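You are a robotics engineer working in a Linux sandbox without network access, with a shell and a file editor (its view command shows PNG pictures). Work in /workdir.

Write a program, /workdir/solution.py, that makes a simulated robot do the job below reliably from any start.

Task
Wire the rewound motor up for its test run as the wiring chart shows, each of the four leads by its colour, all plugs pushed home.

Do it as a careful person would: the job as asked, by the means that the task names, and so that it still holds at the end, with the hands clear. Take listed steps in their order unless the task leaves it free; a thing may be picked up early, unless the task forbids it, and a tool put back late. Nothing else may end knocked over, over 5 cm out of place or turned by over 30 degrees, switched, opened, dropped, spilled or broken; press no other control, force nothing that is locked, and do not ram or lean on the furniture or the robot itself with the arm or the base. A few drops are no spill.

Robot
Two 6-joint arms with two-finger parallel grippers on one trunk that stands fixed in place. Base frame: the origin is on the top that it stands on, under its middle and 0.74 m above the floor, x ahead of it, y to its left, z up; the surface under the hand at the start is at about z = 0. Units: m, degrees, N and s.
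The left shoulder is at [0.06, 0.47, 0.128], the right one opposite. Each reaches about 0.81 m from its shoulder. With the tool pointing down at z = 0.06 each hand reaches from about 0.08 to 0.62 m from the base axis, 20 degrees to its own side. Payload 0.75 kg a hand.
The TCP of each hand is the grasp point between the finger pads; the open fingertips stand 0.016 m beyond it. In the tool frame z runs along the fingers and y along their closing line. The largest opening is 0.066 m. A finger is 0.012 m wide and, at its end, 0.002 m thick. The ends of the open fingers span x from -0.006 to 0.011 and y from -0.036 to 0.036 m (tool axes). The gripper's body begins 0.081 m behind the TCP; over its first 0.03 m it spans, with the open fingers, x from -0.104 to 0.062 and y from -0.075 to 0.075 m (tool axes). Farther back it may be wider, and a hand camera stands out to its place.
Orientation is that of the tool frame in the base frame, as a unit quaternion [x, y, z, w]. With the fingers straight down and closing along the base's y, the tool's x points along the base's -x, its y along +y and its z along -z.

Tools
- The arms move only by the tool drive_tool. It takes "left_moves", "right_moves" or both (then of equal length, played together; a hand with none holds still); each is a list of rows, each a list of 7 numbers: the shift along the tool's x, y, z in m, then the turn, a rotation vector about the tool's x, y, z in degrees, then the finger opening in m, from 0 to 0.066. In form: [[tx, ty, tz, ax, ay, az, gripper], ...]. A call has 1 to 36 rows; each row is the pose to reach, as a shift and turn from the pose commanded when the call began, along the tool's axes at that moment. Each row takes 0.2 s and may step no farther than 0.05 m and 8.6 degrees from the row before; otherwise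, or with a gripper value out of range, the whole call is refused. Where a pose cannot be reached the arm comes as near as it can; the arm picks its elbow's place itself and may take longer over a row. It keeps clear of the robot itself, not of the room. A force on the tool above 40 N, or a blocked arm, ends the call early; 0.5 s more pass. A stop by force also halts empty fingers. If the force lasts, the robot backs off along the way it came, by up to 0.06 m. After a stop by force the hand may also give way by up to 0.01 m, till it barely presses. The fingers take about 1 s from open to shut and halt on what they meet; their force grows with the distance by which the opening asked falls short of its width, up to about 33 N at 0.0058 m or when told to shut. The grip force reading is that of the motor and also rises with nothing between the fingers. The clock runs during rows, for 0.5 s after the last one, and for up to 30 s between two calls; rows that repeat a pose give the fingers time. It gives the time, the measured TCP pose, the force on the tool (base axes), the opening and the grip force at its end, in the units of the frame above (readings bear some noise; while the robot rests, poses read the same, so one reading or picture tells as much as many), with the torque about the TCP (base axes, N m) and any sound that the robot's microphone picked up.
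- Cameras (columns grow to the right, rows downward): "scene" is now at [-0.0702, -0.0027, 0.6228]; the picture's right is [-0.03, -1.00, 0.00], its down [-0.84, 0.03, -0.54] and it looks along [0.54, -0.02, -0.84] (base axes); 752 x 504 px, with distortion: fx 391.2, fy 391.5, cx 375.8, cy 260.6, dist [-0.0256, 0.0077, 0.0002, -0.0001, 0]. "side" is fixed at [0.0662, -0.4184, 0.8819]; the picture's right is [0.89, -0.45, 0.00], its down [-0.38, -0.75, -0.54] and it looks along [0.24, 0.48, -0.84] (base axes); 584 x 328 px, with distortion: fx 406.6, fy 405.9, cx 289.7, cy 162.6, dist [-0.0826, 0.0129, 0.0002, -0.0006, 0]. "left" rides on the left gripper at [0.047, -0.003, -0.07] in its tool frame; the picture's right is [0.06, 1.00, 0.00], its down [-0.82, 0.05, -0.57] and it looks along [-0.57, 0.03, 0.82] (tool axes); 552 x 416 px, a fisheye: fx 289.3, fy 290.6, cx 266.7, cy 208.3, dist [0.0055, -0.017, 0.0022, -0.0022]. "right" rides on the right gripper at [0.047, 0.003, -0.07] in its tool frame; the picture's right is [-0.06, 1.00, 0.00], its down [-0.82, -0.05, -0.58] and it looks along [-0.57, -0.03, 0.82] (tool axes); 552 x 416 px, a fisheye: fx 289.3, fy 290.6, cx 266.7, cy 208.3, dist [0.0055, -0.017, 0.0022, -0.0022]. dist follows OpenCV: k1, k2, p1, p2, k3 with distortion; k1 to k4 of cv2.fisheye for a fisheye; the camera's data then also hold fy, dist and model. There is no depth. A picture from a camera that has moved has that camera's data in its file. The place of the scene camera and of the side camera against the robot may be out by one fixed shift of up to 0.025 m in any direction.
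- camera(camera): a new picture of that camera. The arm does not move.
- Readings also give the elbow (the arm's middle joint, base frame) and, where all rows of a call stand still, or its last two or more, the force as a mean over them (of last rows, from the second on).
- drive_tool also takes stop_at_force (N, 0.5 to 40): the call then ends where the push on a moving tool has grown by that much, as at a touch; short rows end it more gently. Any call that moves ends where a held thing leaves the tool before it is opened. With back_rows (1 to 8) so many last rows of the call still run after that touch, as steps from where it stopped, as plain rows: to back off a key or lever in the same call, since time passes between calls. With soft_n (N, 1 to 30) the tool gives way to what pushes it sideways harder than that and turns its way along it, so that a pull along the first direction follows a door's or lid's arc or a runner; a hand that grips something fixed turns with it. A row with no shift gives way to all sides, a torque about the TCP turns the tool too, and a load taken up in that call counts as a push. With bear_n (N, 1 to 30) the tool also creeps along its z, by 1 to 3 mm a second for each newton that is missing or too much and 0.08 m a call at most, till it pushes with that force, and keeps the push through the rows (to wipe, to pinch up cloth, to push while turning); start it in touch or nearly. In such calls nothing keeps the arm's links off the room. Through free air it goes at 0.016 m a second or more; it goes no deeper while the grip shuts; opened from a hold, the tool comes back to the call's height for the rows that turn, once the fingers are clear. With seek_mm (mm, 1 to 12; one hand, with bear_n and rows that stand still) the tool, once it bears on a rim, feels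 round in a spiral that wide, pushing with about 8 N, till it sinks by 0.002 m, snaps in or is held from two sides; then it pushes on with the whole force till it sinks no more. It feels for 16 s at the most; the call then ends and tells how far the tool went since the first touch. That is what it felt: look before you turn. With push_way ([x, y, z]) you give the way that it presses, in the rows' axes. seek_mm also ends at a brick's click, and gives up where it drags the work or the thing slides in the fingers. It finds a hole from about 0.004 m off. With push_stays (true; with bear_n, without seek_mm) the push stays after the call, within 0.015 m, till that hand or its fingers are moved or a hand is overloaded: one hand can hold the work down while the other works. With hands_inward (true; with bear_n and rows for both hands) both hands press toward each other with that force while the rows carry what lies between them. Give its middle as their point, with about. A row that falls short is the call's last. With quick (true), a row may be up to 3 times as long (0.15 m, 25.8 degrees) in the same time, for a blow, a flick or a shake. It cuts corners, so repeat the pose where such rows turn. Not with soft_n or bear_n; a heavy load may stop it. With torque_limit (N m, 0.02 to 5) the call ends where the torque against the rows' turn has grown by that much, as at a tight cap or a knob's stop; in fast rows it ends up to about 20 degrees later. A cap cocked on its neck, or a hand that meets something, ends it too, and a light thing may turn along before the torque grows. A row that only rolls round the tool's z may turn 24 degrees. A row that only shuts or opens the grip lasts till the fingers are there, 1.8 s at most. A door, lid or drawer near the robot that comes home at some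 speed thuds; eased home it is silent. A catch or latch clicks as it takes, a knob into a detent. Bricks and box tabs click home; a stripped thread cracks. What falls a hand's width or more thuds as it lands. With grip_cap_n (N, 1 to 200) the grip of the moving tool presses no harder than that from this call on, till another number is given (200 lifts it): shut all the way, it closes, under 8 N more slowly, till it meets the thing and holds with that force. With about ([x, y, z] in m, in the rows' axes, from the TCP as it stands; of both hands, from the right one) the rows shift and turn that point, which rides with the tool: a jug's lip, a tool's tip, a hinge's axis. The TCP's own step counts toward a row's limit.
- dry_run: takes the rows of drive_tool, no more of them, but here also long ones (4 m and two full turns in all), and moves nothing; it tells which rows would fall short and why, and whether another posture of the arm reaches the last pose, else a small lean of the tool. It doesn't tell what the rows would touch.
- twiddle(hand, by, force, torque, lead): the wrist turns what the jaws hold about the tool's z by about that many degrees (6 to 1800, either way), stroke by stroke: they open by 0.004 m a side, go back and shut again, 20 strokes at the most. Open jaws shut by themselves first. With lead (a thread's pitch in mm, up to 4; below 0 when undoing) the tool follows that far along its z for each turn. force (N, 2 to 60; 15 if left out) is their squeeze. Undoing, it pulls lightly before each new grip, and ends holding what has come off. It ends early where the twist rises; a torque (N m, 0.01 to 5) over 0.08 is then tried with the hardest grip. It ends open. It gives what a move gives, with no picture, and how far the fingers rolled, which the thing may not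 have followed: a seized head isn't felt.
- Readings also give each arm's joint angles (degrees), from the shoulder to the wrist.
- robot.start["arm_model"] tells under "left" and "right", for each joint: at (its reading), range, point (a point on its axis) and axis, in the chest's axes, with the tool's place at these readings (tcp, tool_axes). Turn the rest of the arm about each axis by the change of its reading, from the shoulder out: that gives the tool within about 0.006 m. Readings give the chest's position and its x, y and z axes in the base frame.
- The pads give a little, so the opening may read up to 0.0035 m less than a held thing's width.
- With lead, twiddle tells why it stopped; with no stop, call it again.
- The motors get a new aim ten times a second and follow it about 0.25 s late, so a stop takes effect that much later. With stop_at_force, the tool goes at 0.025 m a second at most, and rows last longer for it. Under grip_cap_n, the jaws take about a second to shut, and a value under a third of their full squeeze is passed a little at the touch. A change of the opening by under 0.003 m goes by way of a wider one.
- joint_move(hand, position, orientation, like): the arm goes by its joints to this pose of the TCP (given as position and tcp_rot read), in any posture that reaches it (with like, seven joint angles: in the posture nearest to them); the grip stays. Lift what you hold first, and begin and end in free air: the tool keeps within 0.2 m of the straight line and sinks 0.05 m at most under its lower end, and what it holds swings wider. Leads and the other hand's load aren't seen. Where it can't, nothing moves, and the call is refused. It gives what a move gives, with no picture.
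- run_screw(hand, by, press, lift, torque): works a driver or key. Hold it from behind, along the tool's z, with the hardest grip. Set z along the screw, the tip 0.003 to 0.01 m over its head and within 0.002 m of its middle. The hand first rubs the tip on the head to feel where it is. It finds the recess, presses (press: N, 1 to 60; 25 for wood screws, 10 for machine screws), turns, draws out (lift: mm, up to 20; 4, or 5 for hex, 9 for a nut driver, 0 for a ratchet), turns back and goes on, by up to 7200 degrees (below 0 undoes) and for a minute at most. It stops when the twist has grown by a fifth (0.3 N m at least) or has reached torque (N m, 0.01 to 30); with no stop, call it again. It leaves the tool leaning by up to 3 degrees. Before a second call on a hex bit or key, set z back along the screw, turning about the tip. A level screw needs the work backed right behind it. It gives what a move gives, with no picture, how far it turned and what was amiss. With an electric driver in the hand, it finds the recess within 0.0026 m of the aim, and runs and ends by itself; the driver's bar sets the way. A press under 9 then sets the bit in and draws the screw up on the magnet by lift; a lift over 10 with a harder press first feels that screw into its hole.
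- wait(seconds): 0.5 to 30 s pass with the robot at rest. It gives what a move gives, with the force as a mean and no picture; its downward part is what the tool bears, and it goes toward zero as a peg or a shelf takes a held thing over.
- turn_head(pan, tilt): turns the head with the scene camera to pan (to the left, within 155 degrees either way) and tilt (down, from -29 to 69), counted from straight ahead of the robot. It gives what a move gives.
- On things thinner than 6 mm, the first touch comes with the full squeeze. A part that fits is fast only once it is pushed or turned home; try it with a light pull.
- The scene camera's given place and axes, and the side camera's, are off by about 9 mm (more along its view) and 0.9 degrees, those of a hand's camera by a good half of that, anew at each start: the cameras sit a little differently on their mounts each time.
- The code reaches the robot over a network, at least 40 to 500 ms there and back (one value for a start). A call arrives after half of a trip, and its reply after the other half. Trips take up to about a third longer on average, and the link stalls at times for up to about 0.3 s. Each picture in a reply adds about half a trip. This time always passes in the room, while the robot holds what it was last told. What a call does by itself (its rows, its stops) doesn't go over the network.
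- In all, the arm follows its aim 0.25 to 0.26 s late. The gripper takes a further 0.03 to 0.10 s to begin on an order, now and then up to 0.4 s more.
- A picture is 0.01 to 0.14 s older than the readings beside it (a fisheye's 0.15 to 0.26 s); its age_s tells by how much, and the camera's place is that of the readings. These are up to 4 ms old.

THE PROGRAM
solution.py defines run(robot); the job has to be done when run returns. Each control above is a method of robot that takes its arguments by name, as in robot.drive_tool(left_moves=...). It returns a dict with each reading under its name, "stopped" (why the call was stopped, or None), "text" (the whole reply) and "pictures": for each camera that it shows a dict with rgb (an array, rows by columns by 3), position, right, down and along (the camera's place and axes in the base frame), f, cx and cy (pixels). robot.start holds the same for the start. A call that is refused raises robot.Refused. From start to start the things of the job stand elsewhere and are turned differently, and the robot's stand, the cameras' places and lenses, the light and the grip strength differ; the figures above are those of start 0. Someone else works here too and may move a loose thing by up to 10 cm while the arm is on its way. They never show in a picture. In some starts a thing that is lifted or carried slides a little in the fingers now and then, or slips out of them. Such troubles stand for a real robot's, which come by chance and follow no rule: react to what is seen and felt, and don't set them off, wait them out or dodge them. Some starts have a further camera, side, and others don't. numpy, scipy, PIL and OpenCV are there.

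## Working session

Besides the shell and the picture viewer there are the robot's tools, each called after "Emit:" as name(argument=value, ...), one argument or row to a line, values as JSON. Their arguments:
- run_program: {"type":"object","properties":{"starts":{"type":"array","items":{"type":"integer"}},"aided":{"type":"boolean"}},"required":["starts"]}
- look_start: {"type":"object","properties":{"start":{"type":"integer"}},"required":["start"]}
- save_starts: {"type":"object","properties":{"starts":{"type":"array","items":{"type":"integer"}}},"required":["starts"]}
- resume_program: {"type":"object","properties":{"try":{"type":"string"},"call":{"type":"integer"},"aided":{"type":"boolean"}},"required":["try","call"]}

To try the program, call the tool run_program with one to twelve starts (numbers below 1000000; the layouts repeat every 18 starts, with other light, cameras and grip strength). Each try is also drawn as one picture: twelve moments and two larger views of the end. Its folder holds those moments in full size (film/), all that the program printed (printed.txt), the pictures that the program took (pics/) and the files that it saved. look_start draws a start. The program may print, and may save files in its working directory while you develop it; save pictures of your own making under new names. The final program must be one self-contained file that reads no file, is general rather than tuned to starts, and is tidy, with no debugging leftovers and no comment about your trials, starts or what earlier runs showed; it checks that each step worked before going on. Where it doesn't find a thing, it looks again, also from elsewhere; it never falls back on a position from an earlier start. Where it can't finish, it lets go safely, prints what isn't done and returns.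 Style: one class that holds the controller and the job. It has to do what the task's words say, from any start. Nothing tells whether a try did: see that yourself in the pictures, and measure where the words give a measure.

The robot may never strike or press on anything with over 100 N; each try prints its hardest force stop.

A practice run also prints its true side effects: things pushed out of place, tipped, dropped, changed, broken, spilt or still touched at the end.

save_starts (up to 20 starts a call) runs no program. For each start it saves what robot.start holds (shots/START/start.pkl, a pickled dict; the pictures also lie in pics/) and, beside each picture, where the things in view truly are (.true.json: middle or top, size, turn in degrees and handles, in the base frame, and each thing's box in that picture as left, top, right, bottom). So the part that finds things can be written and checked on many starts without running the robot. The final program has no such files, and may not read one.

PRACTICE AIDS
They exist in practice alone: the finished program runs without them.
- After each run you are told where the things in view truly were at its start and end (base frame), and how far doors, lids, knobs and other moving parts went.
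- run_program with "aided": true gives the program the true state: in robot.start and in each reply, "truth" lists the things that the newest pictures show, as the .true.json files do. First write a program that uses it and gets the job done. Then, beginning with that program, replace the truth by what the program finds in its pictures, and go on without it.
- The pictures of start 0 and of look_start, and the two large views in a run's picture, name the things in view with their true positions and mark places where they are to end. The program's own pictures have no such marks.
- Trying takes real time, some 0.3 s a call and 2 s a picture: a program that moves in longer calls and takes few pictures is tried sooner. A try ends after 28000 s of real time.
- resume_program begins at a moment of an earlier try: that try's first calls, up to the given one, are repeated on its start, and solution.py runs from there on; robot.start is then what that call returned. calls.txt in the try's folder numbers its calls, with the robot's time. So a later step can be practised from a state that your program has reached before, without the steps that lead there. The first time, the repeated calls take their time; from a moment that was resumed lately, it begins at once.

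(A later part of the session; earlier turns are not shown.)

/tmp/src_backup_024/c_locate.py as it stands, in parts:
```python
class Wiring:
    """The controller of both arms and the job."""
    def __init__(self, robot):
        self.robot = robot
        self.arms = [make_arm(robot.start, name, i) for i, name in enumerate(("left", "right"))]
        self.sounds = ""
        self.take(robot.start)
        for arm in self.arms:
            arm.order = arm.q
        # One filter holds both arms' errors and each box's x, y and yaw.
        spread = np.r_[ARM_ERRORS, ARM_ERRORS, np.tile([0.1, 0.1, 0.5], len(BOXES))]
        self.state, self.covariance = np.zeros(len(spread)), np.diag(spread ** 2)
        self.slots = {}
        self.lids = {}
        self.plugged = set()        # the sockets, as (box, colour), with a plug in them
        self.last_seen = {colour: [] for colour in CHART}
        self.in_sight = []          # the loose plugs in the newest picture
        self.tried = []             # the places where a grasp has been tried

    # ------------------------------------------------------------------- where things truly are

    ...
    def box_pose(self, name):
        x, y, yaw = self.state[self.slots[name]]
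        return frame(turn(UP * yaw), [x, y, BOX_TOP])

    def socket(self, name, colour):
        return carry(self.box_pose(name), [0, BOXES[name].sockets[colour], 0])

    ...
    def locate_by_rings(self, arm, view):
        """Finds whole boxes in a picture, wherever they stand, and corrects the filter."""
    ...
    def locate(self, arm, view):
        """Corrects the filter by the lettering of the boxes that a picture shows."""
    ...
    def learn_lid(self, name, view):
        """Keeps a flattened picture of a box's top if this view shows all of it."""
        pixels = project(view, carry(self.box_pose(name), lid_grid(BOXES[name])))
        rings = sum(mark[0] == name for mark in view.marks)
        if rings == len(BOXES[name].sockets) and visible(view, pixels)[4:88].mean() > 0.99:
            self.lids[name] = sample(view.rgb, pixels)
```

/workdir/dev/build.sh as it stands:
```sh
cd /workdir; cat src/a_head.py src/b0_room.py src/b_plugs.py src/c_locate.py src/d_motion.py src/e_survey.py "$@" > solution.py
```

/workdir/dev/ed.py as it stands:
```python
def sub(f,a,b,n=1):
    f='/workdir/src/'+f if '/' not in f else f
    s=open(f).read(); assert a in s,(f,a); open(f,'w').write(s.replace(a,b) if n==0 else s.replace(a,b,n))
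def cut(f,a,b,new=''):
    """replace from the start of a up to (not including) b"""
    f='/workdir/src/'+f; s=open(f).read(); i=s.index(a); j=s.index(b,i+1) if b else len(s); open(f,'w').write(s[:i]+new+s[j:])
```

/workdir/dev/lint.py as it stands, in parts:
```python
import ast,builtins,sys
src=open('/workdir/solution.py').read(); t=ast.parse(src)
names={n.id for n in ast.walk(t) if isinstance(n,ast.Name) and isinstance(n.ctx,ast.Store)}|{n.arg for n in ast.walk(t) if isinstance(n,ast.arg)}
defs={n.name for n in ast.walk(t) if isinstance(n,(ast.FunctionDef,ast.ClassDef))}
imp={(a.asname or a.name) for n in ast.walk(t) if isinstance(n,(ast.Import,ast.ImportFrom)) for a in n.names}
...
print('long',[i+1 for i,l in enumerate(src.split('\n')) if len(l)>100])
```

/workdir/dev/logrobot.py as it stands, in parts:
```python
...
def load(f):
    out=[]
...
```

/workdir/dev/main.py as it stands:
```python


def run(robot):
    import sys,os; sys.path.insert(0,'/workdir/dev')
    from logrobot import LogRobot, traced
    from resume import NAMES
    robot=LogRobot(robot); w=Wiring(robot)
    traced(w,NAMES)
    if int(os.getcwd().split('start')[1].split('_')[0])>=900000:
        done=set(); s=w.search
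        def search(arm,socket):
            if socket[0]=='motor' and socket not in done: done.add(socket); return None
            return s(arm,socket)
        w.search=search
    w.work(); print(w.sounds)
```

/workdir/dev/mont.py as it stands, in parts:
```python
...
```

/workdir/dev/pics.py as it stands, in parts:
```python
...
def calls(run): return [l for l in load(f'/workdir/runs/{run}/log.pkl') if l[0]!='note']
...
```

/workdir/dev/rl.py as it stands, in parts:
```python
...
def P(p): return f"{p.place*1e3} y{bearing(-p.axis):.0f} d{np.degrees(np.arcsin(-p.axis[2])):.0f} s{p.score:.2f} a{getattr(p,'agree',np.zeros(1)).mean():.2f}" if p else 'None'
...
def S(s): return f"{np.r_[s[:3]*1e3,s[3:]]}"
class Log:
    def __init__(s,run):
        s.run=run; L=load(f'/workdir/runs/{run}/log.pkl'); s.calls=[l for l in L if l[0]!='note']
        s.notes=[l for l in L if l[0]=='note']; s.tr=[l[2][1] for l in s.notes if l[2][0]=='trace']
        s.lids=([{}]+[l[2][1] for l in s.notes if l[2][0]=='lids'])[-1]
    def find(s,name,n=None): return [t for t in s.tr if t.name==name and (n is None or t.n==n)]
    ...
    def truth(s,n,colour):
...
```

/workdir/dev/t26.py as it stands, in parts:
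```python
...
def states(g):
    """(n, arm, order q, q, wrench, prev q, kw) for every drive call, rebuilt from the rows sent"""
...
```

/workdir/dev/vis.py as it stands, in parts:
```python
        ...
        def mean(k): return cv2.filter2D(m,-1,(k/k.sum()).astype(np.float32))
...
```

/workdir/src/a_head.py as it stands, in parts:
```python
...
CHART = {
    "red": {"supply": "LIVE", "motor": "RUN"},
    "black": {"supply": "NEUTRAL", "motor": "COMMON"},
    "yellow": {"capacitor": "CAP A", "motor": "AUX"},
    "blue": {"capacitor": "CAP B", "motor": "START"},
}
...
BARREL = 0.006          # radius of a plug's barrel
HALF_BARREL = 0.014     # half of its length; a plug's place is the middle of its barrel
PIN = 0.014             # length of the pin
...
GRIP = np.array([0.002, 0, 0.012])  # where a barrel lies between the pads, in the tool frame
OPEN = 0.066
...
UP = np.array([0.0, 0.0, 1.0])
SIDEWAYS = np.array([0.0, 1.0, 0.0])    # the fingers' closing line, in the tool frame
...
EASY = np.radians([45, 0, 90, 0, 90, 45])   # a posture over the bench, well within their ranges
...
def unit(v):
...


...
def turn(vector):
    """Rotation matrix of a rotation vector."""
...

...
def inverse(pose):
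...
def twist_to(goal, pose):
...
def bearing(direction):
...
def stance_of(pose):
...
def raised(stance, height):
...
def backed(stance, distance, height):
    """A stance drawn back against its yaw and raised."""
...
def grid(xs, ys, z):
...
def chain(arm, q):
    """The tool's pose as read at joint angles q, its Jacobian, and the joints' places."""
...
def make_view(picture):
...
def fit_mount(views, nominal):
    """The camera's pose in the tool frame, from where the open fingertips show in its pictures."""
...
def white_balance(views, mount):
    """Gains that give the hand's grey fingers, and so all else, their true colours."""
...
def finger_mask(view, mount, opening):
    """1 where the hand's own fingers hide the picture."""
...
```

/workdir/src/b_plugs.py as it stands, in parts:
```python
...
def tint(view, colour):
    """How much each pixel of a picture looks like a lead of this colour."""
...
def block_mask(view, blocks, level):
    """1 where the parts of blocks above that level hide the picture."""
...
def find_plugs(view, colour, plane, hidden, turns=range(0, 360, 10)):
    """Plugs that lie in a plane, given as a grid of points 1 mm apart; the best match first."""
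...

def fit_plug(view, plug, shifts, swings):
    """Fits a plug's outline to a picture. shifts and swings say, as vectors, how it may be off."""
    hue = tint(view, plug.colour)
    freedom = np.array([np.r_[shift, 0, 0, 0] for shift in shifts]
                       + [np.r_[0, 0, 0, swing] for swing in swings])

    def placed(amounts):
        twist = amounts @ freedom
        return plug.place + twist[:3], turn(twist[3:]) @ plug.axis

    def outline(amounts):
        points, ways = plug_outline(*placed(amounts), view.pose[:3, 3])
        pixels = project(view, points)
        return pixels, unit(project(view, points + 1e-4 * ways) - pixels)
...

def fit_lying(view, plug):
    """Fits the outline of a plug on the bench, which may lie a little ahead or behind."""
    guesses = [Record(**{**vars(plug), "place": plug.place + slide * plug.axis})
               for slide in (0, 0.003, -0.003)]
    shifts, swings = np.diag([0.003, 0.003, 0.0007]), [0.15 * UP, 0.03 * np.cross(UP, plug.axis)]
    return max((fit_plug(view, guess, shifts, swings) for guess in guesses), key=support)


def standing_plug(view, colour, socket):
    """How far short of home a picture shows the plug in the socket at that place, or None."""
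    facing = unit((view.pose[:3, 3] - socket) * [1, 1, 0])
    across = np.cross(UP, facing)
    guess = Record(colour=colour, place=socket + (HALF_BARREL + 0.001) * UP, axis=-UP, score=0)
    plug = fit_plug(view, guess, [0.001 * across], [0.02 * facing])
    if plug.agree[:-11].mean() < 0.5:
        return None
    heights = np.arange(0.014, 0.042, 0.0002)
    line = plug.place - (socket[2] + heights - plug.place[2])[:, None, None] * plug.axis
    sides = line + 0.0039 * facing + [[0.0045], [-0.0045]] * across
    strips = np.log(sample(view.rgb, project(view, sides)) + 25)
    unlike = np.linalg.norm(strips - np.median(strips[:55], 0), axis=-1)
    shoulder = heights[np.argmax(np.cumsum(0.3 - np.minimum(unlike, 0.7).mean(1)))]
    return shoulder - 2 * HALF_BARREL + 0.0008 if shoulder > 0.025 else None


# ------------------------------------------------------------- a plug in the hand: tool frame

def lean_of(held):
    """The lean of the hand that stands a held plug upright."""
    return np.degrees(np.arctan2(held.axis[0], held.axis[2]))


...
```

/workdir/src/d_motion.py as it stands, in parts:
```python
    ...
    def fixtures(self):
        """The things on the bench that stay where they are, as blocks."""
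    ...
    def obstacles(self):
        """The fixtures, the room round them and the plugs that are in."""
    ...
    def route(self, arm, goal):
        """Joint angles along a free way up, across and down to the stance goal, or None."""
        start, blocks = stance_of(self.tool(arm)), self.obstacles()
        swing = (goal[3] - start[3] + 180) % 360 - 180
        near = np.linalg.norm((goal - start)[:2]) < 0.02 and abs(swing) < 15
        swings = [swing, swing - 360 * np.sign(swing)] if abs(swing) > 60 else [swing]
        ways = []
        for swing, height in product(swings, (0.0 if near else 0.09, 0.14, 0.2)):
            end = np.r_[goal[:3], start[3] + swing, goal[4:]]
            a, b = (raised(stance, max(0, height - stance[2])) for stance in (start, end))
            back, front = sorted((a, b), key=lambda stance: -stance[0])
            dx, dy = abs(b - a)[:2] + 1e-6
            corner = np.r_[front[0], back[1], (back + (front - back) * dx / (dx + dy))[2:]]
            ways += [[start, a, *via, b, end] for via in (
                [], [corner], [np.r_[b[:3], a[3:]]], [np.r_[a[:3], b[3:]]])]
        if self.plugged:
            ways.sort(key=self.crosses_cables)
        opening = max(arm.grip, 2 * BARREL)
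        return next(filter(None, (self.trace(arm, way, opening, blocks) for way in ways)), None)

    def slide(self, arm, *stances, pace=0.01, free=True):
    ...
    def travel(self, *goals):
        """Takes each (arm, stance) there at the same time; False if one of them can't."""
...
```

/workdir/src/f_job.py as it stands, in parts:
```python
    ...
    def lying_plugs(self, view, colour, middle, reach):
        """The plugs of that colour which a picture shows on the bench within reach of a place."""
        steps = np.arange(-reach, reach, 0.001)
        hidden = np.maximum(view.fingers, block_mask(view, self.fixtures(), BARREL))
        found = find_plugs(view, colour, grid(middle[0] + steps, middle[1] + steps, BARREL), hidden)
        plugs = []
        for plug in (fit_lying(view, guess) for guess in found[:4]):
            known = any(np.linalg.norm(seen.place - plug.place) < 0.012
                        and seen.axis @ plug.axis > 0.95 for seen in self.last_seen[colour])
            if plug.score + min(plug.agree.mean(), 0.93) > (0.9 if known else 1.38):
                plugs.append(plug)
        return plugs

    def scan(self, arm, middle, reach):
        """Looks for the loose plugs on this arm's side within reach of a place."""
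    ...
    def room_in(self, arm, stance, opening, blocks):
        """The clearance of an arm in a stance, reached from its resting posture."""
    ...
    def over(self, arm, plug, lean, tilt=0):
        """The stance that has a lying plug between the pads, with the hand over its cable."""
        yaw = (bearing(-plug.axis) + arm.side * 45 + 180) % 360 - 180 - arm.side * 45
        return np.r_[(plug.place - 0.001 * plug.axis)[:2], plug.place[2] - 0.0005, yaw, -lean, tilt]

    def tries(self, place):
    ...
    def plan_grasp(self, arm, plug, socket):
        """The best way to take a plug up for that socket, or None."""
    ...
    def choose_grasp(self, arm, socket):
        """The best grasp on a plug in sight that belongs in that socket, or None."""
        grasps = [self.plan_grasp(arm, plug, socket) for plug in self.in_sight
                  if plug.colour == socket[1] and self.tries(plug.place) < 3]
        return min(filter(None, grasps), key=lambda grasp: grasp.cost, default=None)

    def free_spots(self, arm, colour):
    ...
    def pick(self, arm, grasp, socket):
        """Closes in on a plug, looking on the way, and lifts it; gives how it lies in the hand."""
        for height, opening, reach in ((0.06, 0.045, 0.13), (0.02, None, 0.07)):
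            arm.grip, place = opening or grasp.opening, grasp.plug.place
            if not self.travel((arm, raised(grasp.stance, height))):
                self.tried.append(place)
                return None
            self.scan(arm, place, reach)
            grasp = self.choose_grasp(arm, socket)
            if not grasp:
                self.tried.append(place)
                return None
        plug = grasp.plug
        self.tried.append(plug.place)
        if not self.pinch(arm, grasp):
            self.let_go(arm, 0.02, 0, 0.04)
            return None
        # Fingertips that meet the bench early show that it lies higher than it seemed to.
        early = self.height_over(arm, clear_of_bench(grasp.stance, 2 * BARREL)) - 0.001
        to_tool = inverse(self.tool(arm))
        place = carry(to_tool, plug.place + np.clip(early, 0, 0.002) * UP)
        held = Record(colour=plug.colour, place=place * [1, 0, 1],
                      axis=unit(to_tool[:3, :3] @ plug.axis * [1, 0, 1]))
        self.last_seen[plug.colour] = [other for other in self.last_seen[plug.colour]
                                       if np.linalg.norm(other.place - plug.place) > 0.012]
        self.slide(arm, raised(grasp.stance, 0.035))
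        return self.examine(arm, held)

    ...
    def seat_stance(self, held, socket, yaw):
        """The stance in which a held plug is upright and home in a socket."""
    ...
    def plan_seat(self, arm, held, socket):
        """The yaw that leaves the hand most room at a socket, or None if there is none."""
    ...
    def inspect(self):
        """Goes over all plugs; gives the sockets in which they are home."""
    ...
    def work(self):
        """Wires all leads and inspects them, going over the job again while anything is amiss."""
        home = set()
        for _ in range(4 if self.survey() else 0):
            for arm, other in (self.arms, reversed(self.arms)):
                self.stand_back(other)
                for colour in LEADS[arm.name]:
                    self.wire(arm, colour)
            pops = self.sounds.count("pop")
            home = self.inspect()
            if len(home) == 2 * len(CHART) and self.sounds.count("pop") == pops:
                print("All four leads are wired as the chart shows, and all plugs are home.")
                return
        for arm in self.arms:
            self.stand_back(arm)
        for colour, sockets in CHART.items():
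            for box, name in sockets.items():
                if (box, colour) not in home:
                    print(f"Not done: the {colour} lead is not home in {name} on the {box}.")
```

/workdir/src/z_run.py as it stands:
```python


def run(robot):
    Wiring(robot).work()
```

```bash
cd /workdir/dev && cat > ul.py <<'E'
"""State of an unlogged run, rebuilt from its pictures (needs shots/START/start.pkl)."""
from rl import *
import json,copy
from PIL import Image
class ULog:
    def __init__(s,run):
        s.run=run; s.start=pickle.load(open(f"/workdir/shots/{run.split('start')[1]}/start.pkl",'rb'))
        s.cams=[int(l.split()[0]) for l in open(f'/workdir/runs/{run}/calls.txt') if 'camera' in l]
        s.P=dict(zip(s.cams,sorted((p for p in glob.glob(f'/workdir/runs/{run}/pics/*.png') if not os.path.basename(p).startswith('000_')),key=lambda p:int(os.path.basename(p).split('_')[0]))))
        c=f'/workdir/runs/{run}/ul.pkl'
        if os.path.exists(c): s.states,s.lids=pickle.load(open(c,'rb')); return
        w=Wiring(Record(start=s.start)); nom={a.name:a.mount for a in w.arms}; s.states={}; held={'left':[],'right':[]}
        for n in s.cams:
            arm=w.arms['right' in os.path.basename(s.P[n])]; v=s.raw(n); goal=v.pose@inverse(nom[arm.name])
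            q=least_squares(lambda q:twist_to(goal,chain(arm,q)[0]),arm.q).x
            if (q<arm.limits[:,0]-.05).any() or (q>arm.limits[:,1]+.05).any(): q=least_squares(lambda q:twist_to(goal,chain(arm,q)[0]),EASY,bounds=arm.limits.T).x
            arm.q=v.q=q; lean=stance_of(goal)[4]; v.opening=OPEN if len(w.lids)<3 or lean<0 and goal[2,3]>0.15 else 0.045 if goal[2,3]>0.06 and lean<0 else 0.012 if lean>46 else 0.028
            if arm.balance is None:
                held[arm.name].append(v)
                if len(held[arm.name])==2:
                    arm.mount=fit_mount([make_view(s.start['pictures'][arm.name])]+held[arm.name],arm.mount); arm.balance=white_balance(held[arm.name],arm.mount)
                    for u in held[arm.name][::-1]: w.locate_by_rings(arm,u)
            elif len(w.lids)<3:
                w.locate_by_rings(arm,v)
                for name in w.slots:
                    if lean<0 and name not in w.lids and abs(w.box_pose(name)[1,3]-v.pose[1,3])<0.04: w.learn_lid(name,v)
            else: w.locate(arm,v)
            s.states[n]=(pickle.dumps({k:x for k,x in vars(w).items() if k not in('robot','lids','reply')}),arm.name,v.pose,v.opening)
        s.lids=w.lids; pickle.dump((s.states,s.lids),open(c,'wb'))
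    def raw(s,n):
        p=s.P[n]; j=json.load(open(p[:-4]+'.json')); j['rgb']=np.array(Image.open(p).convert('RGB')); return make_view(j)
    def view(s,n,opening=None):
        d,name,pose,op=s.states[n]; w=Wiring(Record(start=s.start)); vars(w).update(pickle.loads(d)); w.lids=s.lids; arm=w.arms[name=='right']
        v=s.raw(n); v.pose,v.opening,v.balance,v.q=pose,opening or op,arm.balance,arm.q; v.fingers=finger_mask(v,arm.mount,v.opening); return w,arm,v
E
cat > t76.py <<'E'
from ul import *
g=ULog('042_start567899')
for n in (243,245,247,287,289,291,293,295,297,301):
    w,arm,v=g.view(n); w.plugged={('capacitor','yellow')}|({('motor','yellow')} if n>280 else set())
    mid=np.array([0.25,-0.22]); steps=np.arange(-0.1,0.1,0.001); hidden=np.maximum(v.fingers,block_mask(v,w.fixtures(),BARREL))
    for p in find_plugs(v,'blue',grid(mid[0]+steps,mid[1]+steps,BARREL),hidden)[:3]:
        p=fit_lying(v,p); gr=w.plan_grasp(arm,p,('capacitor','blue'))
        print(n,P(p),gr and S(gr.stance))
g=ULog('042_start63013')
for n in (272,274,419,421):
    w,arm,v=g.view(n); w.plugged={(b,c) for c in CHART for b in CHART[c] if c!='blue' or n>400}; socket=('motor','yellow')
    axis = turn(np.radians(55) * SIDEWAYS) @ UP
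    held = Record(colour=socket[1], place=GRIP + 0.001 * axis, axis=axis); arm.grip=0.024
    yaw=w.plan_seat(arm,held,socket); seat=w.seat_stance(held,socket,yaw or 0)
    print(n,standing_plug(v,'yellow',w.socket(*socket)),yaw,[(d,round(1e3*w.room_in(arm,backed(seat,d,h),0.024,w.obstacles()),1),bool(w.route(arm,backed(seat,d,h)))) for d,h in((0.04,0.025),(0.03,0.025),(0.02,0.03),(0,0))])
E
python3 t76.py
```

```text
243 [ 265.9 -227.9    6. ] y40 d0 s1.00 a0.97 [ 266.7 -227.3    5.5   39.5  -15.     0. ]
243 [ 291.1 -259.5    6. ] y48 d0 s0.40 a0.54 [ 291.8 -258.7    5.5   48.5  -15.     0. ]
245 [ 291.2 -259.7    5.9] y40 d0 s0.89 a0.60 [ 292.  -259.     5.4   40.2  -35.     0. ]
245 [ 297.3 -254.4    5.9] y-140 d-0 s0.50 a0.31 [ 296.5 -255.1    5.4  220.2  -35.    10. ]
245 [ 284.7 -217.     6. ] y43 d0 s0.32 a0.17 [ 285.4 -216.3    5.5   43.1  -15.    10. ]
247 [ 289.5 -261.4    5.5] y41 d-0 s0.74 a0.63 [ 290.2 -260.7    5.    40.6  -30.     0. ]
247 [ 294.5 -257.3    5.6] y-140 d-1 s0.48 a0.31 [ 293.7 -258.     5.1  219.6  -35.    10. ]
287 [ 261.4 -198.     5.8] y38 d2 s1.00 a0.94 [ 262.2 -197.3    5.3   38.     0.    10. ]
287 [ 299.1 -169.4    6. ] y-145 d-0 s0.31 a0.34 None
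287 [ 280.3 -177.1    6.1] y-134 d0 s0.27 a0.40 None
289 [ 264.5 -195.8    6.5] y40 d1 s1.00 a0.89 [ 265.2 -195.1    6.    39.8    0.    20. ]
289 [ 277.7 -183.     5.9] y-129 d0 s0.34 a0.31 [ 277.1 -183.7    5.4 -128.9  -35.   -10. ]
291 [ 263.8 -194.2    6.6] y42 d1 s0.71 a0.54 [ 264.5 -193.5    6.1   42.4    0.    20. ]
291 [ 275.5 -183.5    6. ] y-145 d1 s0.43 a0.29 None
291 [ 285.8 -169.5    6.2] y-141 d-0 s0.28 a0.20 None
293 [ 261.9 -198.4    6. ] y39 d0 s1.00 a0.94 [ 262.6 -197.8    5.5   39.1    0.    10. ]
293 [ 290.5 -167.4    6. ] y-126 d-0 s0.35 a0.26 None
293 [ 280.7 -177.5    6. ] y-133 d0 s0.29 a0.43 None
295 [ 264.5 -195.8    6.3] y39 d1 s1.00 a0.89 [ 265.3 -195.1    5.8   38.7    0.    20. ]
295 [ 279.2 -181.1    6. ] y-132 d0 s0.35 a0.31 None
297 [ 264.2 -194.8    6.5] y43 d0 s0.61 a0.40 [ 265.  -194.1    6.    42.6    0.    20. ]
297 [ 276.5 -183.3    6. ] y-146 d1 s0.42 a0.31 None
297 [ 257.2 -201.2    6.3] y46 d0 s0.30 a0.29 [ 257.9 -200.5    5.8   46.2    0.     0. ]
301 [ 264.3 -196.3    6.4] y39 d1 s1.00 a0.83 [ 265.1 -195.7    5.9   39.4    0.    20. ]
301 [ 276. -185.    6.] y-131 d0 s0.37 a0.31 [ 275.3 -185.8    5.5 -131.4  -35.   -10. ]
272 0.005200000000000047 24.71572432472417 [(0.04, np.float64(4.0), True), (0.03, np.float64(8.7), True), (0.02, np.float64(9.0), True), (0, np.float64(4.9), True)]
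274 0.006600000000000052 24.74918114958626 [(0.04, np.float64(4.2), False), (0.03, np.float64(7.0), False), (0.02, np.float64(7.2), False), (0, np.float64(4.9), True)]
419 0.005000000000000048 24.86302162291167 [(0.04, np.float64(4.7), True), (0.03, np.float64(8.7), True), (0.02, np.float64(9.1), True), (0, np.float64(-3.4), False)]
421 0.006600000000000052 24.858323488026727 [(0.04, np.float64(4.7), False), (0.03, np.float64(8.9), False), (0.02, np.float64(9.3), True), (0, np.float64(-3.4), False)]
```

```bash
cd /workdir/dev && python3 - <<'E'
from ed import *
sub('d_motion.py','''            ways += [[start, a, *via, b, end] for via in (
                [], [corner], [np.r_[b[:3], a[3:]]], [np.r_[a[:3], b[3:]]])]
        if self.plugged:
            ways.sort(key=self.crosses_cables)
''','''            ways += [[start, a, *via, b, end] for via in (
                [], [corner], [np.r_[b[:3], a[3:]]], [np.r_[a[:3], b[3:]]])]
            detours += [[start, a, *via, b, end] for via in ([a + aside], [a + aside, b + aside])]
        if self.plugged:
            ways.sort(key=self.crosses_cables)
        ways += detours
''')
sub('d_motion.py','''        ways = []
        for swing, height''','''        ways, detours, aside = [], [], np.array([0, arm.side * 0.08, 0, 0, 0, 0])
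        for swing, height''')
cut('b_plugs.py','def fit_lying(view, plug):','def standing_plug','''def fit_lying(view, plug):
    """Fits the outline of a plug on the bench, which may lie a little ahead or behind.

    If it doesn't fit flat, it may hang by its cable with only its pin on the bench.
    """
    guesses = [Record(**{**vars(plug), "place": plug.place + slide * plug.axis})
               for slide in (0, 0.003, -0.003)]
    shifts, swings = np.diag([0.003, 0.003, 0.0007]), [0.15 * UP, 0.03 * np.cross(UP, plug.axis)]
    flat = max((fit_plug(view, guess, shifts, swings) for guess in guesses), key=support)
    if flat.agree.mean() > 0.85:
        return flat
    hanging = max((fit_plug(view, slanted(guess, view.pose[:3, 3], dip), shifts, swings)
                   for guess in guesses for dip in (0.4, 0.7, 1.1, 1.8)), key=support)
    return hanging if hanging.agree.mean() > max(0.85, flat.agree.mean() + 0.15) else flat


def slanted(plug, eye, dip):
    """The plug that looks much like a flat one from eye, but dips away with its pin."""
    sight = unit(plug.place - eye)
    axis = unit(plug.axis + dip * sight)
    rise = max(0, 0.0015 - (HALF_BARREL + PIN) * axis[2] - BARREL)
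    return Record(**{**vars(plug), "place": plug.place + rise * sight / sight[2], "axis": axis})


def crowded(plug, plugs):
    """Whether the pin of another plug lies so close that the fingers would pinch it too."""
    pins = [other.place + along * other.axis for other in plugs for along in (0.018, 0.027)]
    return any(np.linalg.norm(plug.place - 0.003 * plug.axis - pin) < 0.014 for pin in pins)


''')
E
cd /workdir; sh dev/build.sh src/f_job.py src/z_run.py; cd dev; python3 t76.py | grep -v "s0.[234]"; cat > t77.py <<'E'
from rl import *
N=0;C=0
for run in sum((runs(a) for a in sys.argv[1:]),[]):
    if not os.path.exists(f'/workdir/runs/{run}/log.pkl'): continue
    g=Log(run)
    for t in g.find('pinch'):
        w=g.w(t); C+=1
        if crowded(t.args[1].plug,w.in_sight): print('crowded',run,t.n0,t.args[1].plug.colour)
    for t in g.find('scan'):
        w=g.w(t,True); v=None
        for p in w.in_sight:
            N+=1
            if p.agree.mean()<=0.85:
                v=v or g.view(t.n)[2]; f=fit_lying(v,Record(colour=p.colour,score=p.score,place=np.r_[p.place[:2],BARREL],axis=unit(p.axis*[1,1,0])))
                if f.axis[2]<-0.12: print(run,t.n,p.colour,round(v.pose[2,3],2),P(p),'->',P(f),[x.get('middle') for x in g.truth(t.n,p.colour)])
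print(N,C)
E
ls -d ../runs/*/log.pkl | cut -c9-11 | uniq -c | tr '\n' ' '; python3 t77.py 017 02 03
```

```text
243 [ 265.9 -227.9    6. ] y40 d0 s1.00 a0.97 [ 266.7 -227.3    5.5   39.5  -15.     0. ]
245 [ 291.2 -259.7    5.9] y40 d0 s0.89 a0.60 [ 292.  -259.     5.4   40.2  -35.     0. ]
245 [ 297.3 -254.4    5.9] y-140 d-0 s0.50 a0.31 [ 296.5 -255.1    5.4  220.2  -35.    10. ]
247 [ 289.5 -261.4    5.5] y41 d-0 s0.74 a0.63 [ 290.2 -260.7    5.    40.6  -30.     0. ]
287 [ 261.4 -198.     5.8] y38 d2 s1.00 a0.94 [ 262.2 -197.3    5.3   38.     0.    10. ]
289 [ 264.5 -195.8    6.5] y40 d1 s1.00 a0.89 [ 265.2 -195.1    6.    39.8    0.    20. ]
291 [ 262.9 -196.6   11.7] y37 d26 s0.71 a1.00 [ 263.6 -196.    11.2   37.5  -15.    20. ]
293 [ 261.9 -198.4    6. ] y39 d0 s1.00 a0.94 [ 262.6 -197.8    5.5   39.1    0.    10. ]
295 [ 264.5 -195.8    6.3] y39 d1 s1.00 a0.89 [ 265.3 -195.1    5.8   38.7    0.    20. ]
297 [ 263.3 -197.3   11.9] y38 d25 s0.61 a0.97 [ 264.  -196.8   11.4   37.8  -15.    20. ]
301 [ 264.3 -196.3    6.4] y39 d1 s1.00 a0.83 [ 265.1 -195.7    5.9   39.4    0.    20. ]
272 0.005200000000000047 24.71572432472417 [(0.04, np.float64(4.0), True), (0.03, np.float64(8.7), True), (0.02, np.float64(9.0), True), (0, np.float64(4.9), True)]
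274 0.006600000000000052 24.74918114958626 [(0.04, np.float64(4.2), True), (0.03, np.float64(7.0), True), (0.02, np.float64(7.2), True), (0, np.float64(4.9), True)]
419 0.005000000000000048 24.86302162291167 [(0.04, np.float64(4.7), True), (0.03, np.float64(8.7), True), (0.02, np.float64(9.1), True), (0, np.float64(-3.4), False)]
421 0.006600000000000052 24.858323488026727 [(0.04, np.float64(4.7), True), (0.03, np.float64(8.9), True), (0.02, np.float64(9.3), True), (0, np.float64(-3.4), False)]
      1 003       3 004       1 005       2 006       1 007       8 008       2 009       6 010       1 011       1 012       1 014       4 015       6 016      12 017       1 018       1 019       1 020       1 021       1 022       1 023      12 024       3 033       4 036       1 040 017_start60 60 red 0.15 [294.1 269.4   6.4] y-60 d1 s1.00 a0.74 -> [292.9 271.1  13. ] y-61 d23 s1.00 a0.97 [None, None]
017_start60 62 red 0.12 [293.1 270.    6.4] y-63 d0 s0.85 a0.43 -> [292.8 271.4  12. ] y-62 d24 s0.85 a0.89 [None, None]
017_start62 68 red 0.14 [274.7 259.    6.2] y-83 d0 s0.62 a0.66 -> [275.2 260.9  13. ] y-78 d25 s0.62 a0.97 [None, None]
017_start62 70 red 0.1 [275.2 265.6   7.8] y-91 d2 s0.71 a0.43 -> [276.1 270.3  17.6] y-88 d44 s0.71 a0.97 [None, None]
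017_start66 81 red 0.15 [269.5 260.9   6.1] y-61 d-0 s0.78 a0.46 -> [267.5 263.9  19.8] y-63 d41 s0.78 a0.97 [None, None]
017_start66 89 red 0.15 [270.  260.8   6.3] y-61 d0 s0.89 a0.34 -> [267.6 263.9  19.9] y-63 d41 s0.89 a0.91 [None, None]
017_start66 97 red 0.15 [270.6 258.2   6.4] y-63 d0 s0.98 a0.23 -> [267.6 263.7  19.6] y-63 d42 s0.98 a1.00 [None, None]
017_start66 162 red 0.12 [292.8 300.1   7. ] y-76 d1 s0.87 a0.66 -> [293.8 301.2  17.7] y-71 d35 s0.87 a0.97 [None, None]
017_start66 548 blue 0.15 [ 274.1 -195.4    6.2] y45 d0 s0.75 a0.71 -> [ 271.5 -202.    25.1] y35 d54 s0.75 a0.94 [None, None]
017_start66 552 blue 0.29 [ 272.2 -199.7    5.8] y40 d-2 s0.80 a0.69 -> [ 272.6 -199.2   16.7] y41 d36 s0.80 a0.97 [None, None]
017_start66 554 blue 0.15 [ 274.2 -194.8    6.2] y46 d0 s0.72 a0.63 -> [ 271.3 -201.4   25.1] y38 d53 s0.72 a1.00 [None, None]
017_start900008 227 black 0.15 [234.4 267.7   5.7] y-49 d0 s0.68 a0.60 -> [233.6 270.8  19. ] y-45 d38 s0.68 a0.86 [None, None]
017_start900008 436 blue 0.29 [ 143.  -181.9    5.9] y-26 d0 s0.98 a0.63 -> [ 142.7 -182.8   17.3] y-29 d32 s0.98 a0.89 [None, None]
024_start72 230 red 0.29 [189.2 255.7   5.9] y-21 d0 s0.42 a0.71 -> [185.1 245.1  19.2] y-51 d35 s0.42 a0.86 [None, None]
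024_start72 491 blue 0.29 [ 195.1 -164.7    6.2] y8 d0 s0.97 a0.69 -> [ 195.1 -164.    17.9] y10 d31 s0.97 a0.89 [None, None]
024_start75 64 red 0.29 [304.8 258.8   6. ] y-98 d0 s0.72 a0.71 -> [310.2 259.5  20.9] y-78 d45 s0.72 a0.94 [None, None]
024_start75 67 red 0.15 [311.6 255.9   6.3] y-74 d0 s0.76 a0.71 -> [309.  261.2  25.3] y-79 d53 s0.76 a0.91 [None, None]
024_start75 69 red 0.1 [307.8 254.5   6.4] y-87 d-1 s0.47 a0.54 -> [310.8 261.8  24.5] y-73 d56 s0.47 a0.89 [None, None]
024_start75 83 red 0.29 [209.4 313.2   5.8] y-30 d0 s0.79 a0.83 -> [209.2 313.3  17. ] y-30 d38 s0.79 a0.97 [None, None]
024_start78 70 red 0.11 [297.9 263.7   6.3] y-64 d1 s0.71 a0.60 -> [297.6 268.1  18. ] y-57 d42 s0.71 a0.89 [None, None]
024_start79 503 blue 0.12 [ 279.8 -213.4    5.7] y55 d2 s0.80 a0.77 -> [ 280.3 -213.6   12.3] y53 d24 s0.80 a0.97 [None, None]
024_start81 62 red 0.29 [309.2 250.    6. ] y-59 d0 s0.73 a0.71 -> [309.4 251.6  16.6] y-55 d41 s0.73 a0.94 [None, None]
024_start81 64 red 0.13 [309.4 247.    6.2] y-66 d0 s0.60 a0.69 -> [310.1 251.6  18.4] y-56 d44 s0.60 a0.97 [None, None]
024_start81 66 red 0.29 [310.4 250.6   6. ] y-55 d0 s0.74 a0.69 -> [309.8 251.4  21.5] y-55 d47 s0.74 a0.91 [None, None]
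024_start81 68 red 0.14 [309.5 246.4   6.2] y-65 d-0 s0.61 a0.69 -> [310.2 251.2  18.8] y-56 d43 s0.61 a0.97 [None, None]
024_start81 70 red 0.29 [310.4 250.5   6.1] y-54 d-0 s0.72 a0.71 -> [310.  251.2  21.4] y-55 d46 s0.72 a0.94 [None, None]
024_start81 72 red 0.14 [309.6 246.5   6.2] y-65 d-0 s0.64 a0.71 -> [310.2 251.2  18.3] y-56 d44 s0.64 a0.97 [None, None]
024_start84 379 blue 0.14 [ 274.2 -194.2    6. ] y53 d0 s0.74 a0.74 -> [ 273.4 -203.9   24.8] y29 d56 s0.74 a0.91 [None, None]
024_start84 385 blue 0.15 [ 267.1 -197.     6.3] y48 d1 s0.70 a0.71 -> [ 264.  -205.5   25. ] y32 d57 s0.70 a0.97 [None, None]
033_start1802 281 blue 0.29 [ 117.9 -133.9    6.2] y36 d-2 s1.00 a0.77 -> [ 119.2 -135.7   10.8] y23 d18 s1.00 a0.94 [None, None]
033_start1806 64 red 0.15 [293.7 269.8   6.1] y-59 d0 s0.91 a0.77 -> [291.2 275.   25. ] y-58 d53 s0.91 a0.97 [None, None]
033_start1806 66 red 0.11 [292.  271.2   6.3] y-67 d0 s0.80 a0.57 -> [293.  271.7  13.2] y-62 d24 s0.80 a0.89 [None, None]
036_start78 65 red 0.12 [296.7 271.    5.8] y-61 d0 s0.80 a0.66 -> [297.5 271.2  11.5] y-59 d23 s0.80 a0.86 [None, None]
036_start1806 67 red 0.11 [293.2 270.3   6.3] y-66 d0 s0.80 a0.60 -> [294.1 270.7  13.2] y-62 d23 s0.80 a0.86 [None, None]
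036_start1806 84 red 0.11 [261.8 269.8   6.6] y-35 d0 s0.65 a0.74 -> [262.1 270.7  11.6] y-31 d23 s0.65 a0.91 [None, None]
036_start1813 318 blue 0.15 [ 211.6 -201.6    6.9] y41 d1 s1.00 a0.77 -> [ 208.6 -204.    18.7] y40 d40 s1.00 a0.94 [None, None]
1501 282
```

```bash
cd /workdir/dev && python3 - <<'E'
from ed import *
sub('b_plugs.py','''def fit_plug(view, plug, shifts, swings):
    """Fits a plug's outline to a picture. shifts and swings say, as vectors, how it may be off."""
    hue = tint(view, plug.colour)
    freedom = np.array([np.r_[shift, 0, 0, 0] for shift in shifts]
                       + [np.r_[0, 0, 0, swing] for swing in swings])
''','''def fit_plug(view, plug, shifts, swings, pivot=0.0):
    """Fits a plug's outline to a picture.

    shifts and swings say, as vectors, how it may be off; it swings about a pivot so far along it.
    """
    hue = tint(view, plug.colour)
    freedom = np.array([np.r_[shift, 0, 0, 0] for shift in shifts]
                       + [np.r_[pivot * np.cross(plug.axis, swing), swing] for swing in swings])
''')
cut('b_plugs.py','def fit_lying(view, plug):','def crowded','''def fit_lying(view, plug):
    """Fits the outline of a plug on the bench, which may lie a little ahead or behind.

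    If it doesn't fit flat, it may hang by its cable with only its pin on the bench.
    """
    guesses = [Record(**{**vars(plug), "place": plug.place + slide * plug.axis})
               for slide in (0, 0.003, -0.003)]
    shifts, across = np.diag([0.003, 0.003, 0.0007]), np.cross(UP, plug.axis)
    flat = max((fit_plug(view, guess, shifts, [0.15 * UP, 0.03 * across]) for guess in guesses),
               key=support)
    if flat.agree.mean() > 0.85:
        return flat
    hanging = max((fit_plug(view, slanted(guess, view.pose[:3, 3], dip), shifts, [0.15 * UP])
                   for guess in guesses for dip in (20, 32, 44, 56)), key=support)
    hanging = fit_plug(view, hanging, shifts, [0.15 * UP, 0.15 * across], HALF_BARREL + PIN)
    return hanging if hanging.agree.mean() > max(0.85, flat.agree.mean() + 0.13) else flat


def slanted(plug, eye, dip):
    """The plug that shows from eye where a flat one does, but dips by so many degrees."""
    sight = unit(plug.place - eye)
    axes = unit(plug.axis + np.tan(np.arange(0, 1.5, 0.02))[:, None] * sight)
    axis = axes[abs(axes[:, 2] + np.sin(np.radians(dip))).argmin()]
    rise = max(0, 0.0012 - (HALF_BARREL + PIN) * axis[2] - BARREL)
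    return Record(**{**vars(plug), "place": plug.place + rise * sight / sight[2], "axis": axis})


def dip_of(plug):
    return np.degrees(np.arcsin(-plug.axis[2]))


''')
sub('f_job.py','''            known = any(np.linalg.norm(seen.place - plug.place) < 0.012
                        and seen.axis @ plug.axis > 0.95 for seen in self.last_seen[colour])
''','''            known = any(np.linalg.norm((seen.place - plug.place)[:2]) < 0.012
                        and unit(seen.axis[:2]) @ unit(plug.axis[:2]) > 0.93
                        for seen in self.last_seen[colour])
''')
sub('f_job.py','''        """The stance that has a lying plug between the pads, with the hand over its cable."""
        yaw = (bearing(-plug.axis) + arm.side * 45 + 180) % 360 - 180 - arm.side * 45
        return np.r_[(plug.place - 0.001 * plug.axis)[:2], plug.place[2] - 0.0005, yaw, -lean, tilt]
''','''        """The stance that has a loose plug between the pads, the hand leaning over its cable."""
        yaw = (bearing(-plug.axis) + arm.side * 45 + 180) % 360 - 180 - arm.side * 45
        return np.r_[plug.place - 0.001 * plug.axis - 0.0005 * UP, yaw, dip_of(plug) - lean, tilt]
''')
sub('f_job.py','''                  if plug.colour == socket[1] and self.tries(plug.place) < 3]
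''','''                  if plug.colour == socket[1] and self.tries(plug.place) < 3
                  and not (self.first_round and crowded(plug, self.in_sight))]
''')
sub('f_job.py','''        for height, opening, reach in ((0.06, 0.045, 0.13), (0.02, None, 0.07)):
            arm.grip, place = opening or grasp.opening, grasp.plug.place
            if not self.travel((arm, raised(grasp.stance, height))):
                self.tried.append(place)
                return None
            self.scan(arm, place, reach)
            grasp = self.choose_grasp(arm, socket)
            if not grasp:
                self.tried.append(place)
                return None
''','''        for height, opening, reach in ((0.06, 0.045, 0.13), (0.02, None, 0.07), (0.02, None, 0.07)):
            arm.grip, place, stance = opening or grasp.opening, grasp.plug.place, grasp.stance
            if not self.travel((arm, raised(stance, height))):
                self.tried.append(place)
                return None
            self.scan(arm, place, reach)
            grasp = self.choose_grasp(arm, socket)
            if not grasp:
                self.tried.append(place)
                return None
            if not opening and all(abs(grasp.stance - stance) < [0.01] * 3 + [18] * 3):
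                break
''')
sub('f_job.py','''            pops = self.sounds.count("pop")
            home = self.inspect()
''','''            self.first_round, pops = False, self.sounds.count("pop")
            home = self.inspect()
''')
sub('c_locate.py','''        self.tried = []             # the places where a grasp has been tried
''','''        self.tried = []             # the places where a grasp has been tried
        self.first_round = True     # grasps that may catch a second plug are left for later rounds
''')
E
cd /workdir; sh dev/build.sh src/f_job.py src/z_run.py; cd dev; time python3 t77.py 017 02 03 | sed 's/\[None, None\]//; s/ \[[^]]*\] y[-0-9]* d[-0-9]* s/ s/' | cut -c5-
```

```text
start60 60 red 0.15 s1.00 a0.74 -> [290.5 274.8  24.2] y-63 d54 s1.00 a0.97 
start60 62 red 0.12 s0.85 a0.43 -> [292.5 273.4  19.4] y-60 d43 s0.85 a0.91 
start62 68 red 0.14 s0.62 a0.66 -> [275.5 265.7  24. ] y-72 d55 s0.62 a0.94 
start62 70 red 0.1 s0.71 a0.43 -> [275.8 269.   15.6] y-90 d30 s0.71 a1.00 
start66 81 red 0.15 s0.78 a0.46 -> [267.2 264.4  21.5] y-63 d43 s0.78 a0.97 
start66 89 red 0.15 s0.89 a0.34 -> [267.4 264.3  21.1] y-63 d43 s0.89 a0.89 
start66 94 red 0.29 s0.76 a0.83 -> [267.2 264.3  17.8] y-64 d37 s0.76 a0.97 
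start66 97 red 0.15 s0.98 a0.23 -> [267.7 263.5  19.1] y-63 d40 s0.98 a1.00 
start66 162 red 0.12 s0.87 a0.66 -> [293.3 300.2  10.9] y-74 d21 s0.87 a0.89 
start66 548 blue 0.15 s0.75 a0.71 -> [ 271.8 -201.4   23.5] y36 d51 s0.75 a0.94 
start66 552 blue 0.29 s0.80 a0.69 -> [ 272.7 -199.1   18.4] y41 d38 s0.80 a0.94 
start66 554 blue 0.15 s0.72 a0.63 -> [ 272.6 -198.7   18.6] y41 d41 s0.72 a0.94 
start900008 227 black 0.15 s0.68 a0.60 -> [233.8 270.4  17.7] y-46 d36 s0.68 a0.89 
start72 491 blue 0.29 s0.97 a0.69 -> [ 195.4 -164.1   13.9] y10 d26 s0.97 a0.86 
start74 238 black 0.13 s0.94 a0.77 -> [316.1 330.3   9.6] y-78 d16 s0.94 a0.91 
start75 64 red 0.29 s0.72 a0.71 -> [310.2 259.5  21. ] y-78 d46 s0.72 a0.94 
start75 67 red 0.15 s0.76 a0.71 -> [310.3 258.1  16.4] y-77 d33 s0.76 a0.97 
start75 69 red 0.1 s0.47 a0.54 -> [310.3 260.1  21.5] y-76 d50 s0.47 a0.89 
start75 83 red 0.29 s0.79 a0.83 -> [209.2 313.3  19.9] y-30 d42 s0.79 a0.94 
start78 70 red 0.11 s0.71 a0.60 -> [297.8 267.1  16.3] y-59 d33 s0.71 a0.86 
start79 503 blue 0.12 s0.80 a0.77 -> [ 280.2 -213.9   13.2] y52 d28 s0.80 a1.00 
start81 62 red 0.29 s0.73 a0.71 -> [309.9 251.6  21.2] y-55 d46 s0.73 a0.91 
start81 64 red 0.13 s0.60 a0.69 -> [310.2 252.9  21. ] y-53 d49 s0.60 a0.94 
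start81 66 red 0.29 s0.74 a0.69 -> [309.8 251.5  21.8] y-55 d48 s0.74 a0.91 
start81 68 red 0.14 s0.61 a0.69 -> [310.2 250.4  17.4] y-59 d35 s0.61 a0.97 
start81 70 red 0.29 s0.72 a0.71 -> [310.  251.3  21. ] y-55 d45 s0.72 a0.94 
start81 72 red 0.14 s0.64 a0.71 -> [310.2 252.6  21. ] y-53 d50 s0.64 a0.94 
start81 74 red 0.29 s0.71 a0.71 -> [310.  251.5  20.9] y-56 d45 s0.71 a0.91 
start84 379 blue 0.14 s0.74 a0.74 -> [ 273.7 -202.3   22.1] y34 d51 s0.74 a0.91 
start84 385 blue 0.15 s0.70 a0.71 -> [ 264.3 -204.8   23.5] y33 d56 s0.70 a0.97 
start1802 281 blue 0.29 s1.00 a0.77 -> [ 117.7 -132.8    5.5] y30 d8 s1.00 a0.97 
start1806 21 red 0.29 s0.98 a0.83 -> [304.  283.1  26.5] y-59 d64 s0.98 a0.94 
start1806 66 red 0.11 s0.80 a0.57 -> [292.9 271.8  13.5] y-61 d26 s0.80 a0.94 
start1806 67 red 0.11 s0.80 a0.60 -> [294.2 271.   14.2] y-62 d24 s0.80 a0.86 
start1806 84 red 0.11 s0.65 a0.74 -> [262.2 270.4  10.3] y-31 d21 s0.65 a0.94 
start1813 318 blue 0.15 s1.00 a0.77 -> [ 209.2 -203.5   16.5] y40 d36 s1.00 a0.94 
 282
real	1m25.484s
user	1m22.342s
sys	0m2.543s
```

```bash
cd /workdir/dev && python3 - <<'E'
from rl import *
for run,n,c in (('017_start60',62,'red'),('017_start62',70,'red'),('017_start66',89,'red'),('017_start66',554,'blue'),('024_start75',69,'red'),('024_start78',70,'red'),('024_start79',503,'blue'),('024_start81',68,'red'),('024_start84',385,'blue'),('036_start1806',67,'red'),('036_start1813',318,'blue'),('024_start74',238,'black')):
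    g=Log(run); print(run,n,[[v for k,v in x.items() if k in('middle','centre','position','center','top','size')] or list(x) for x in g.truth(n,c)])
E
cd /workdir; sh dev/build.sh src/f_job.py dev/main.py; python3 dev/lint.py
```

```text
017_start60 62 [[[0.285, 0.211, 0.052], [0.012, 0.012, 0.052]], [[0.292, 0.275, 0.014], [0.012, 0.012, 0.052]]]
017_start62 70 [[[0.235, 0.211, 0.052], [0.012, 0.012, 0.052]], [[0.287, 0.266, 0.017], [0.012, 0.012, 0.052]]]
017_start66 89 [[[0.285, 0.211, 0.055], [0.012, 0.012, 0.052]], [[0.259, 0.268, 0.02], [0.012, 0.012, 0.052]]]
017_start66 554 [[[0.272, -0.198, 0.017], [0.012, 0.012, 0.052]], [[0.283, -0.151, 0.052], [0.012, 0.012, 0.052]]]
024_start75 69 [[[0.285, 0.211, 0.052], [0.012, 0.012, 0.052]], [[0.305, 0.259, 0.019], [0.012, 0.012, 0.052]]]
024_start78 70 [[[0.285, 0.211, 0.052], [0.012, 0.012, 0.052]], [[0.298, 0.27, 0.015], [0.012, 0.012, 0.052]]]
024_start79 503 [[[0.28, -0.22, 0.013], [0.012, 0.012, 0.052]], [[0.283, -0.151, 0.052], [0.012, 0.012, 0.052]]]
024_start81 68 [[[0.285, 0.211, 0.052], [0.012, 0.012, 0.052]], [[0.301, 0.255, 0.019], [0.012, 0.012, 0.052]]]
024_start84 385 [[[0.266, -0.199, 0.016], [0.012, 0.012, 0.052]], [[0.283, -0.151, 0.052], [0.012, 0.012, 0.052]]]
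036_start1806 67 [[[0.285, 0.211, 0.052], [0.012, 0.012, 0.052]], [[0.294, 0.274, 0.014], [0.012, 0.012, 0.052]]]
036_start1813 318 [[[0.205, -0.204, 0.014], [0.012, 0.012, 0.052]], [[0.233, -0.151, 0.052], [0.012, 0.012, 0.052]]]
024_start74 238 [[[0.285, 0.169, 0.052], [0.012, 0.012, 0.052]], [[0.319, 0.33, 0.008], [0.012, 0.012, 0.052]]]
undefined set() set() unused set()
long []
```

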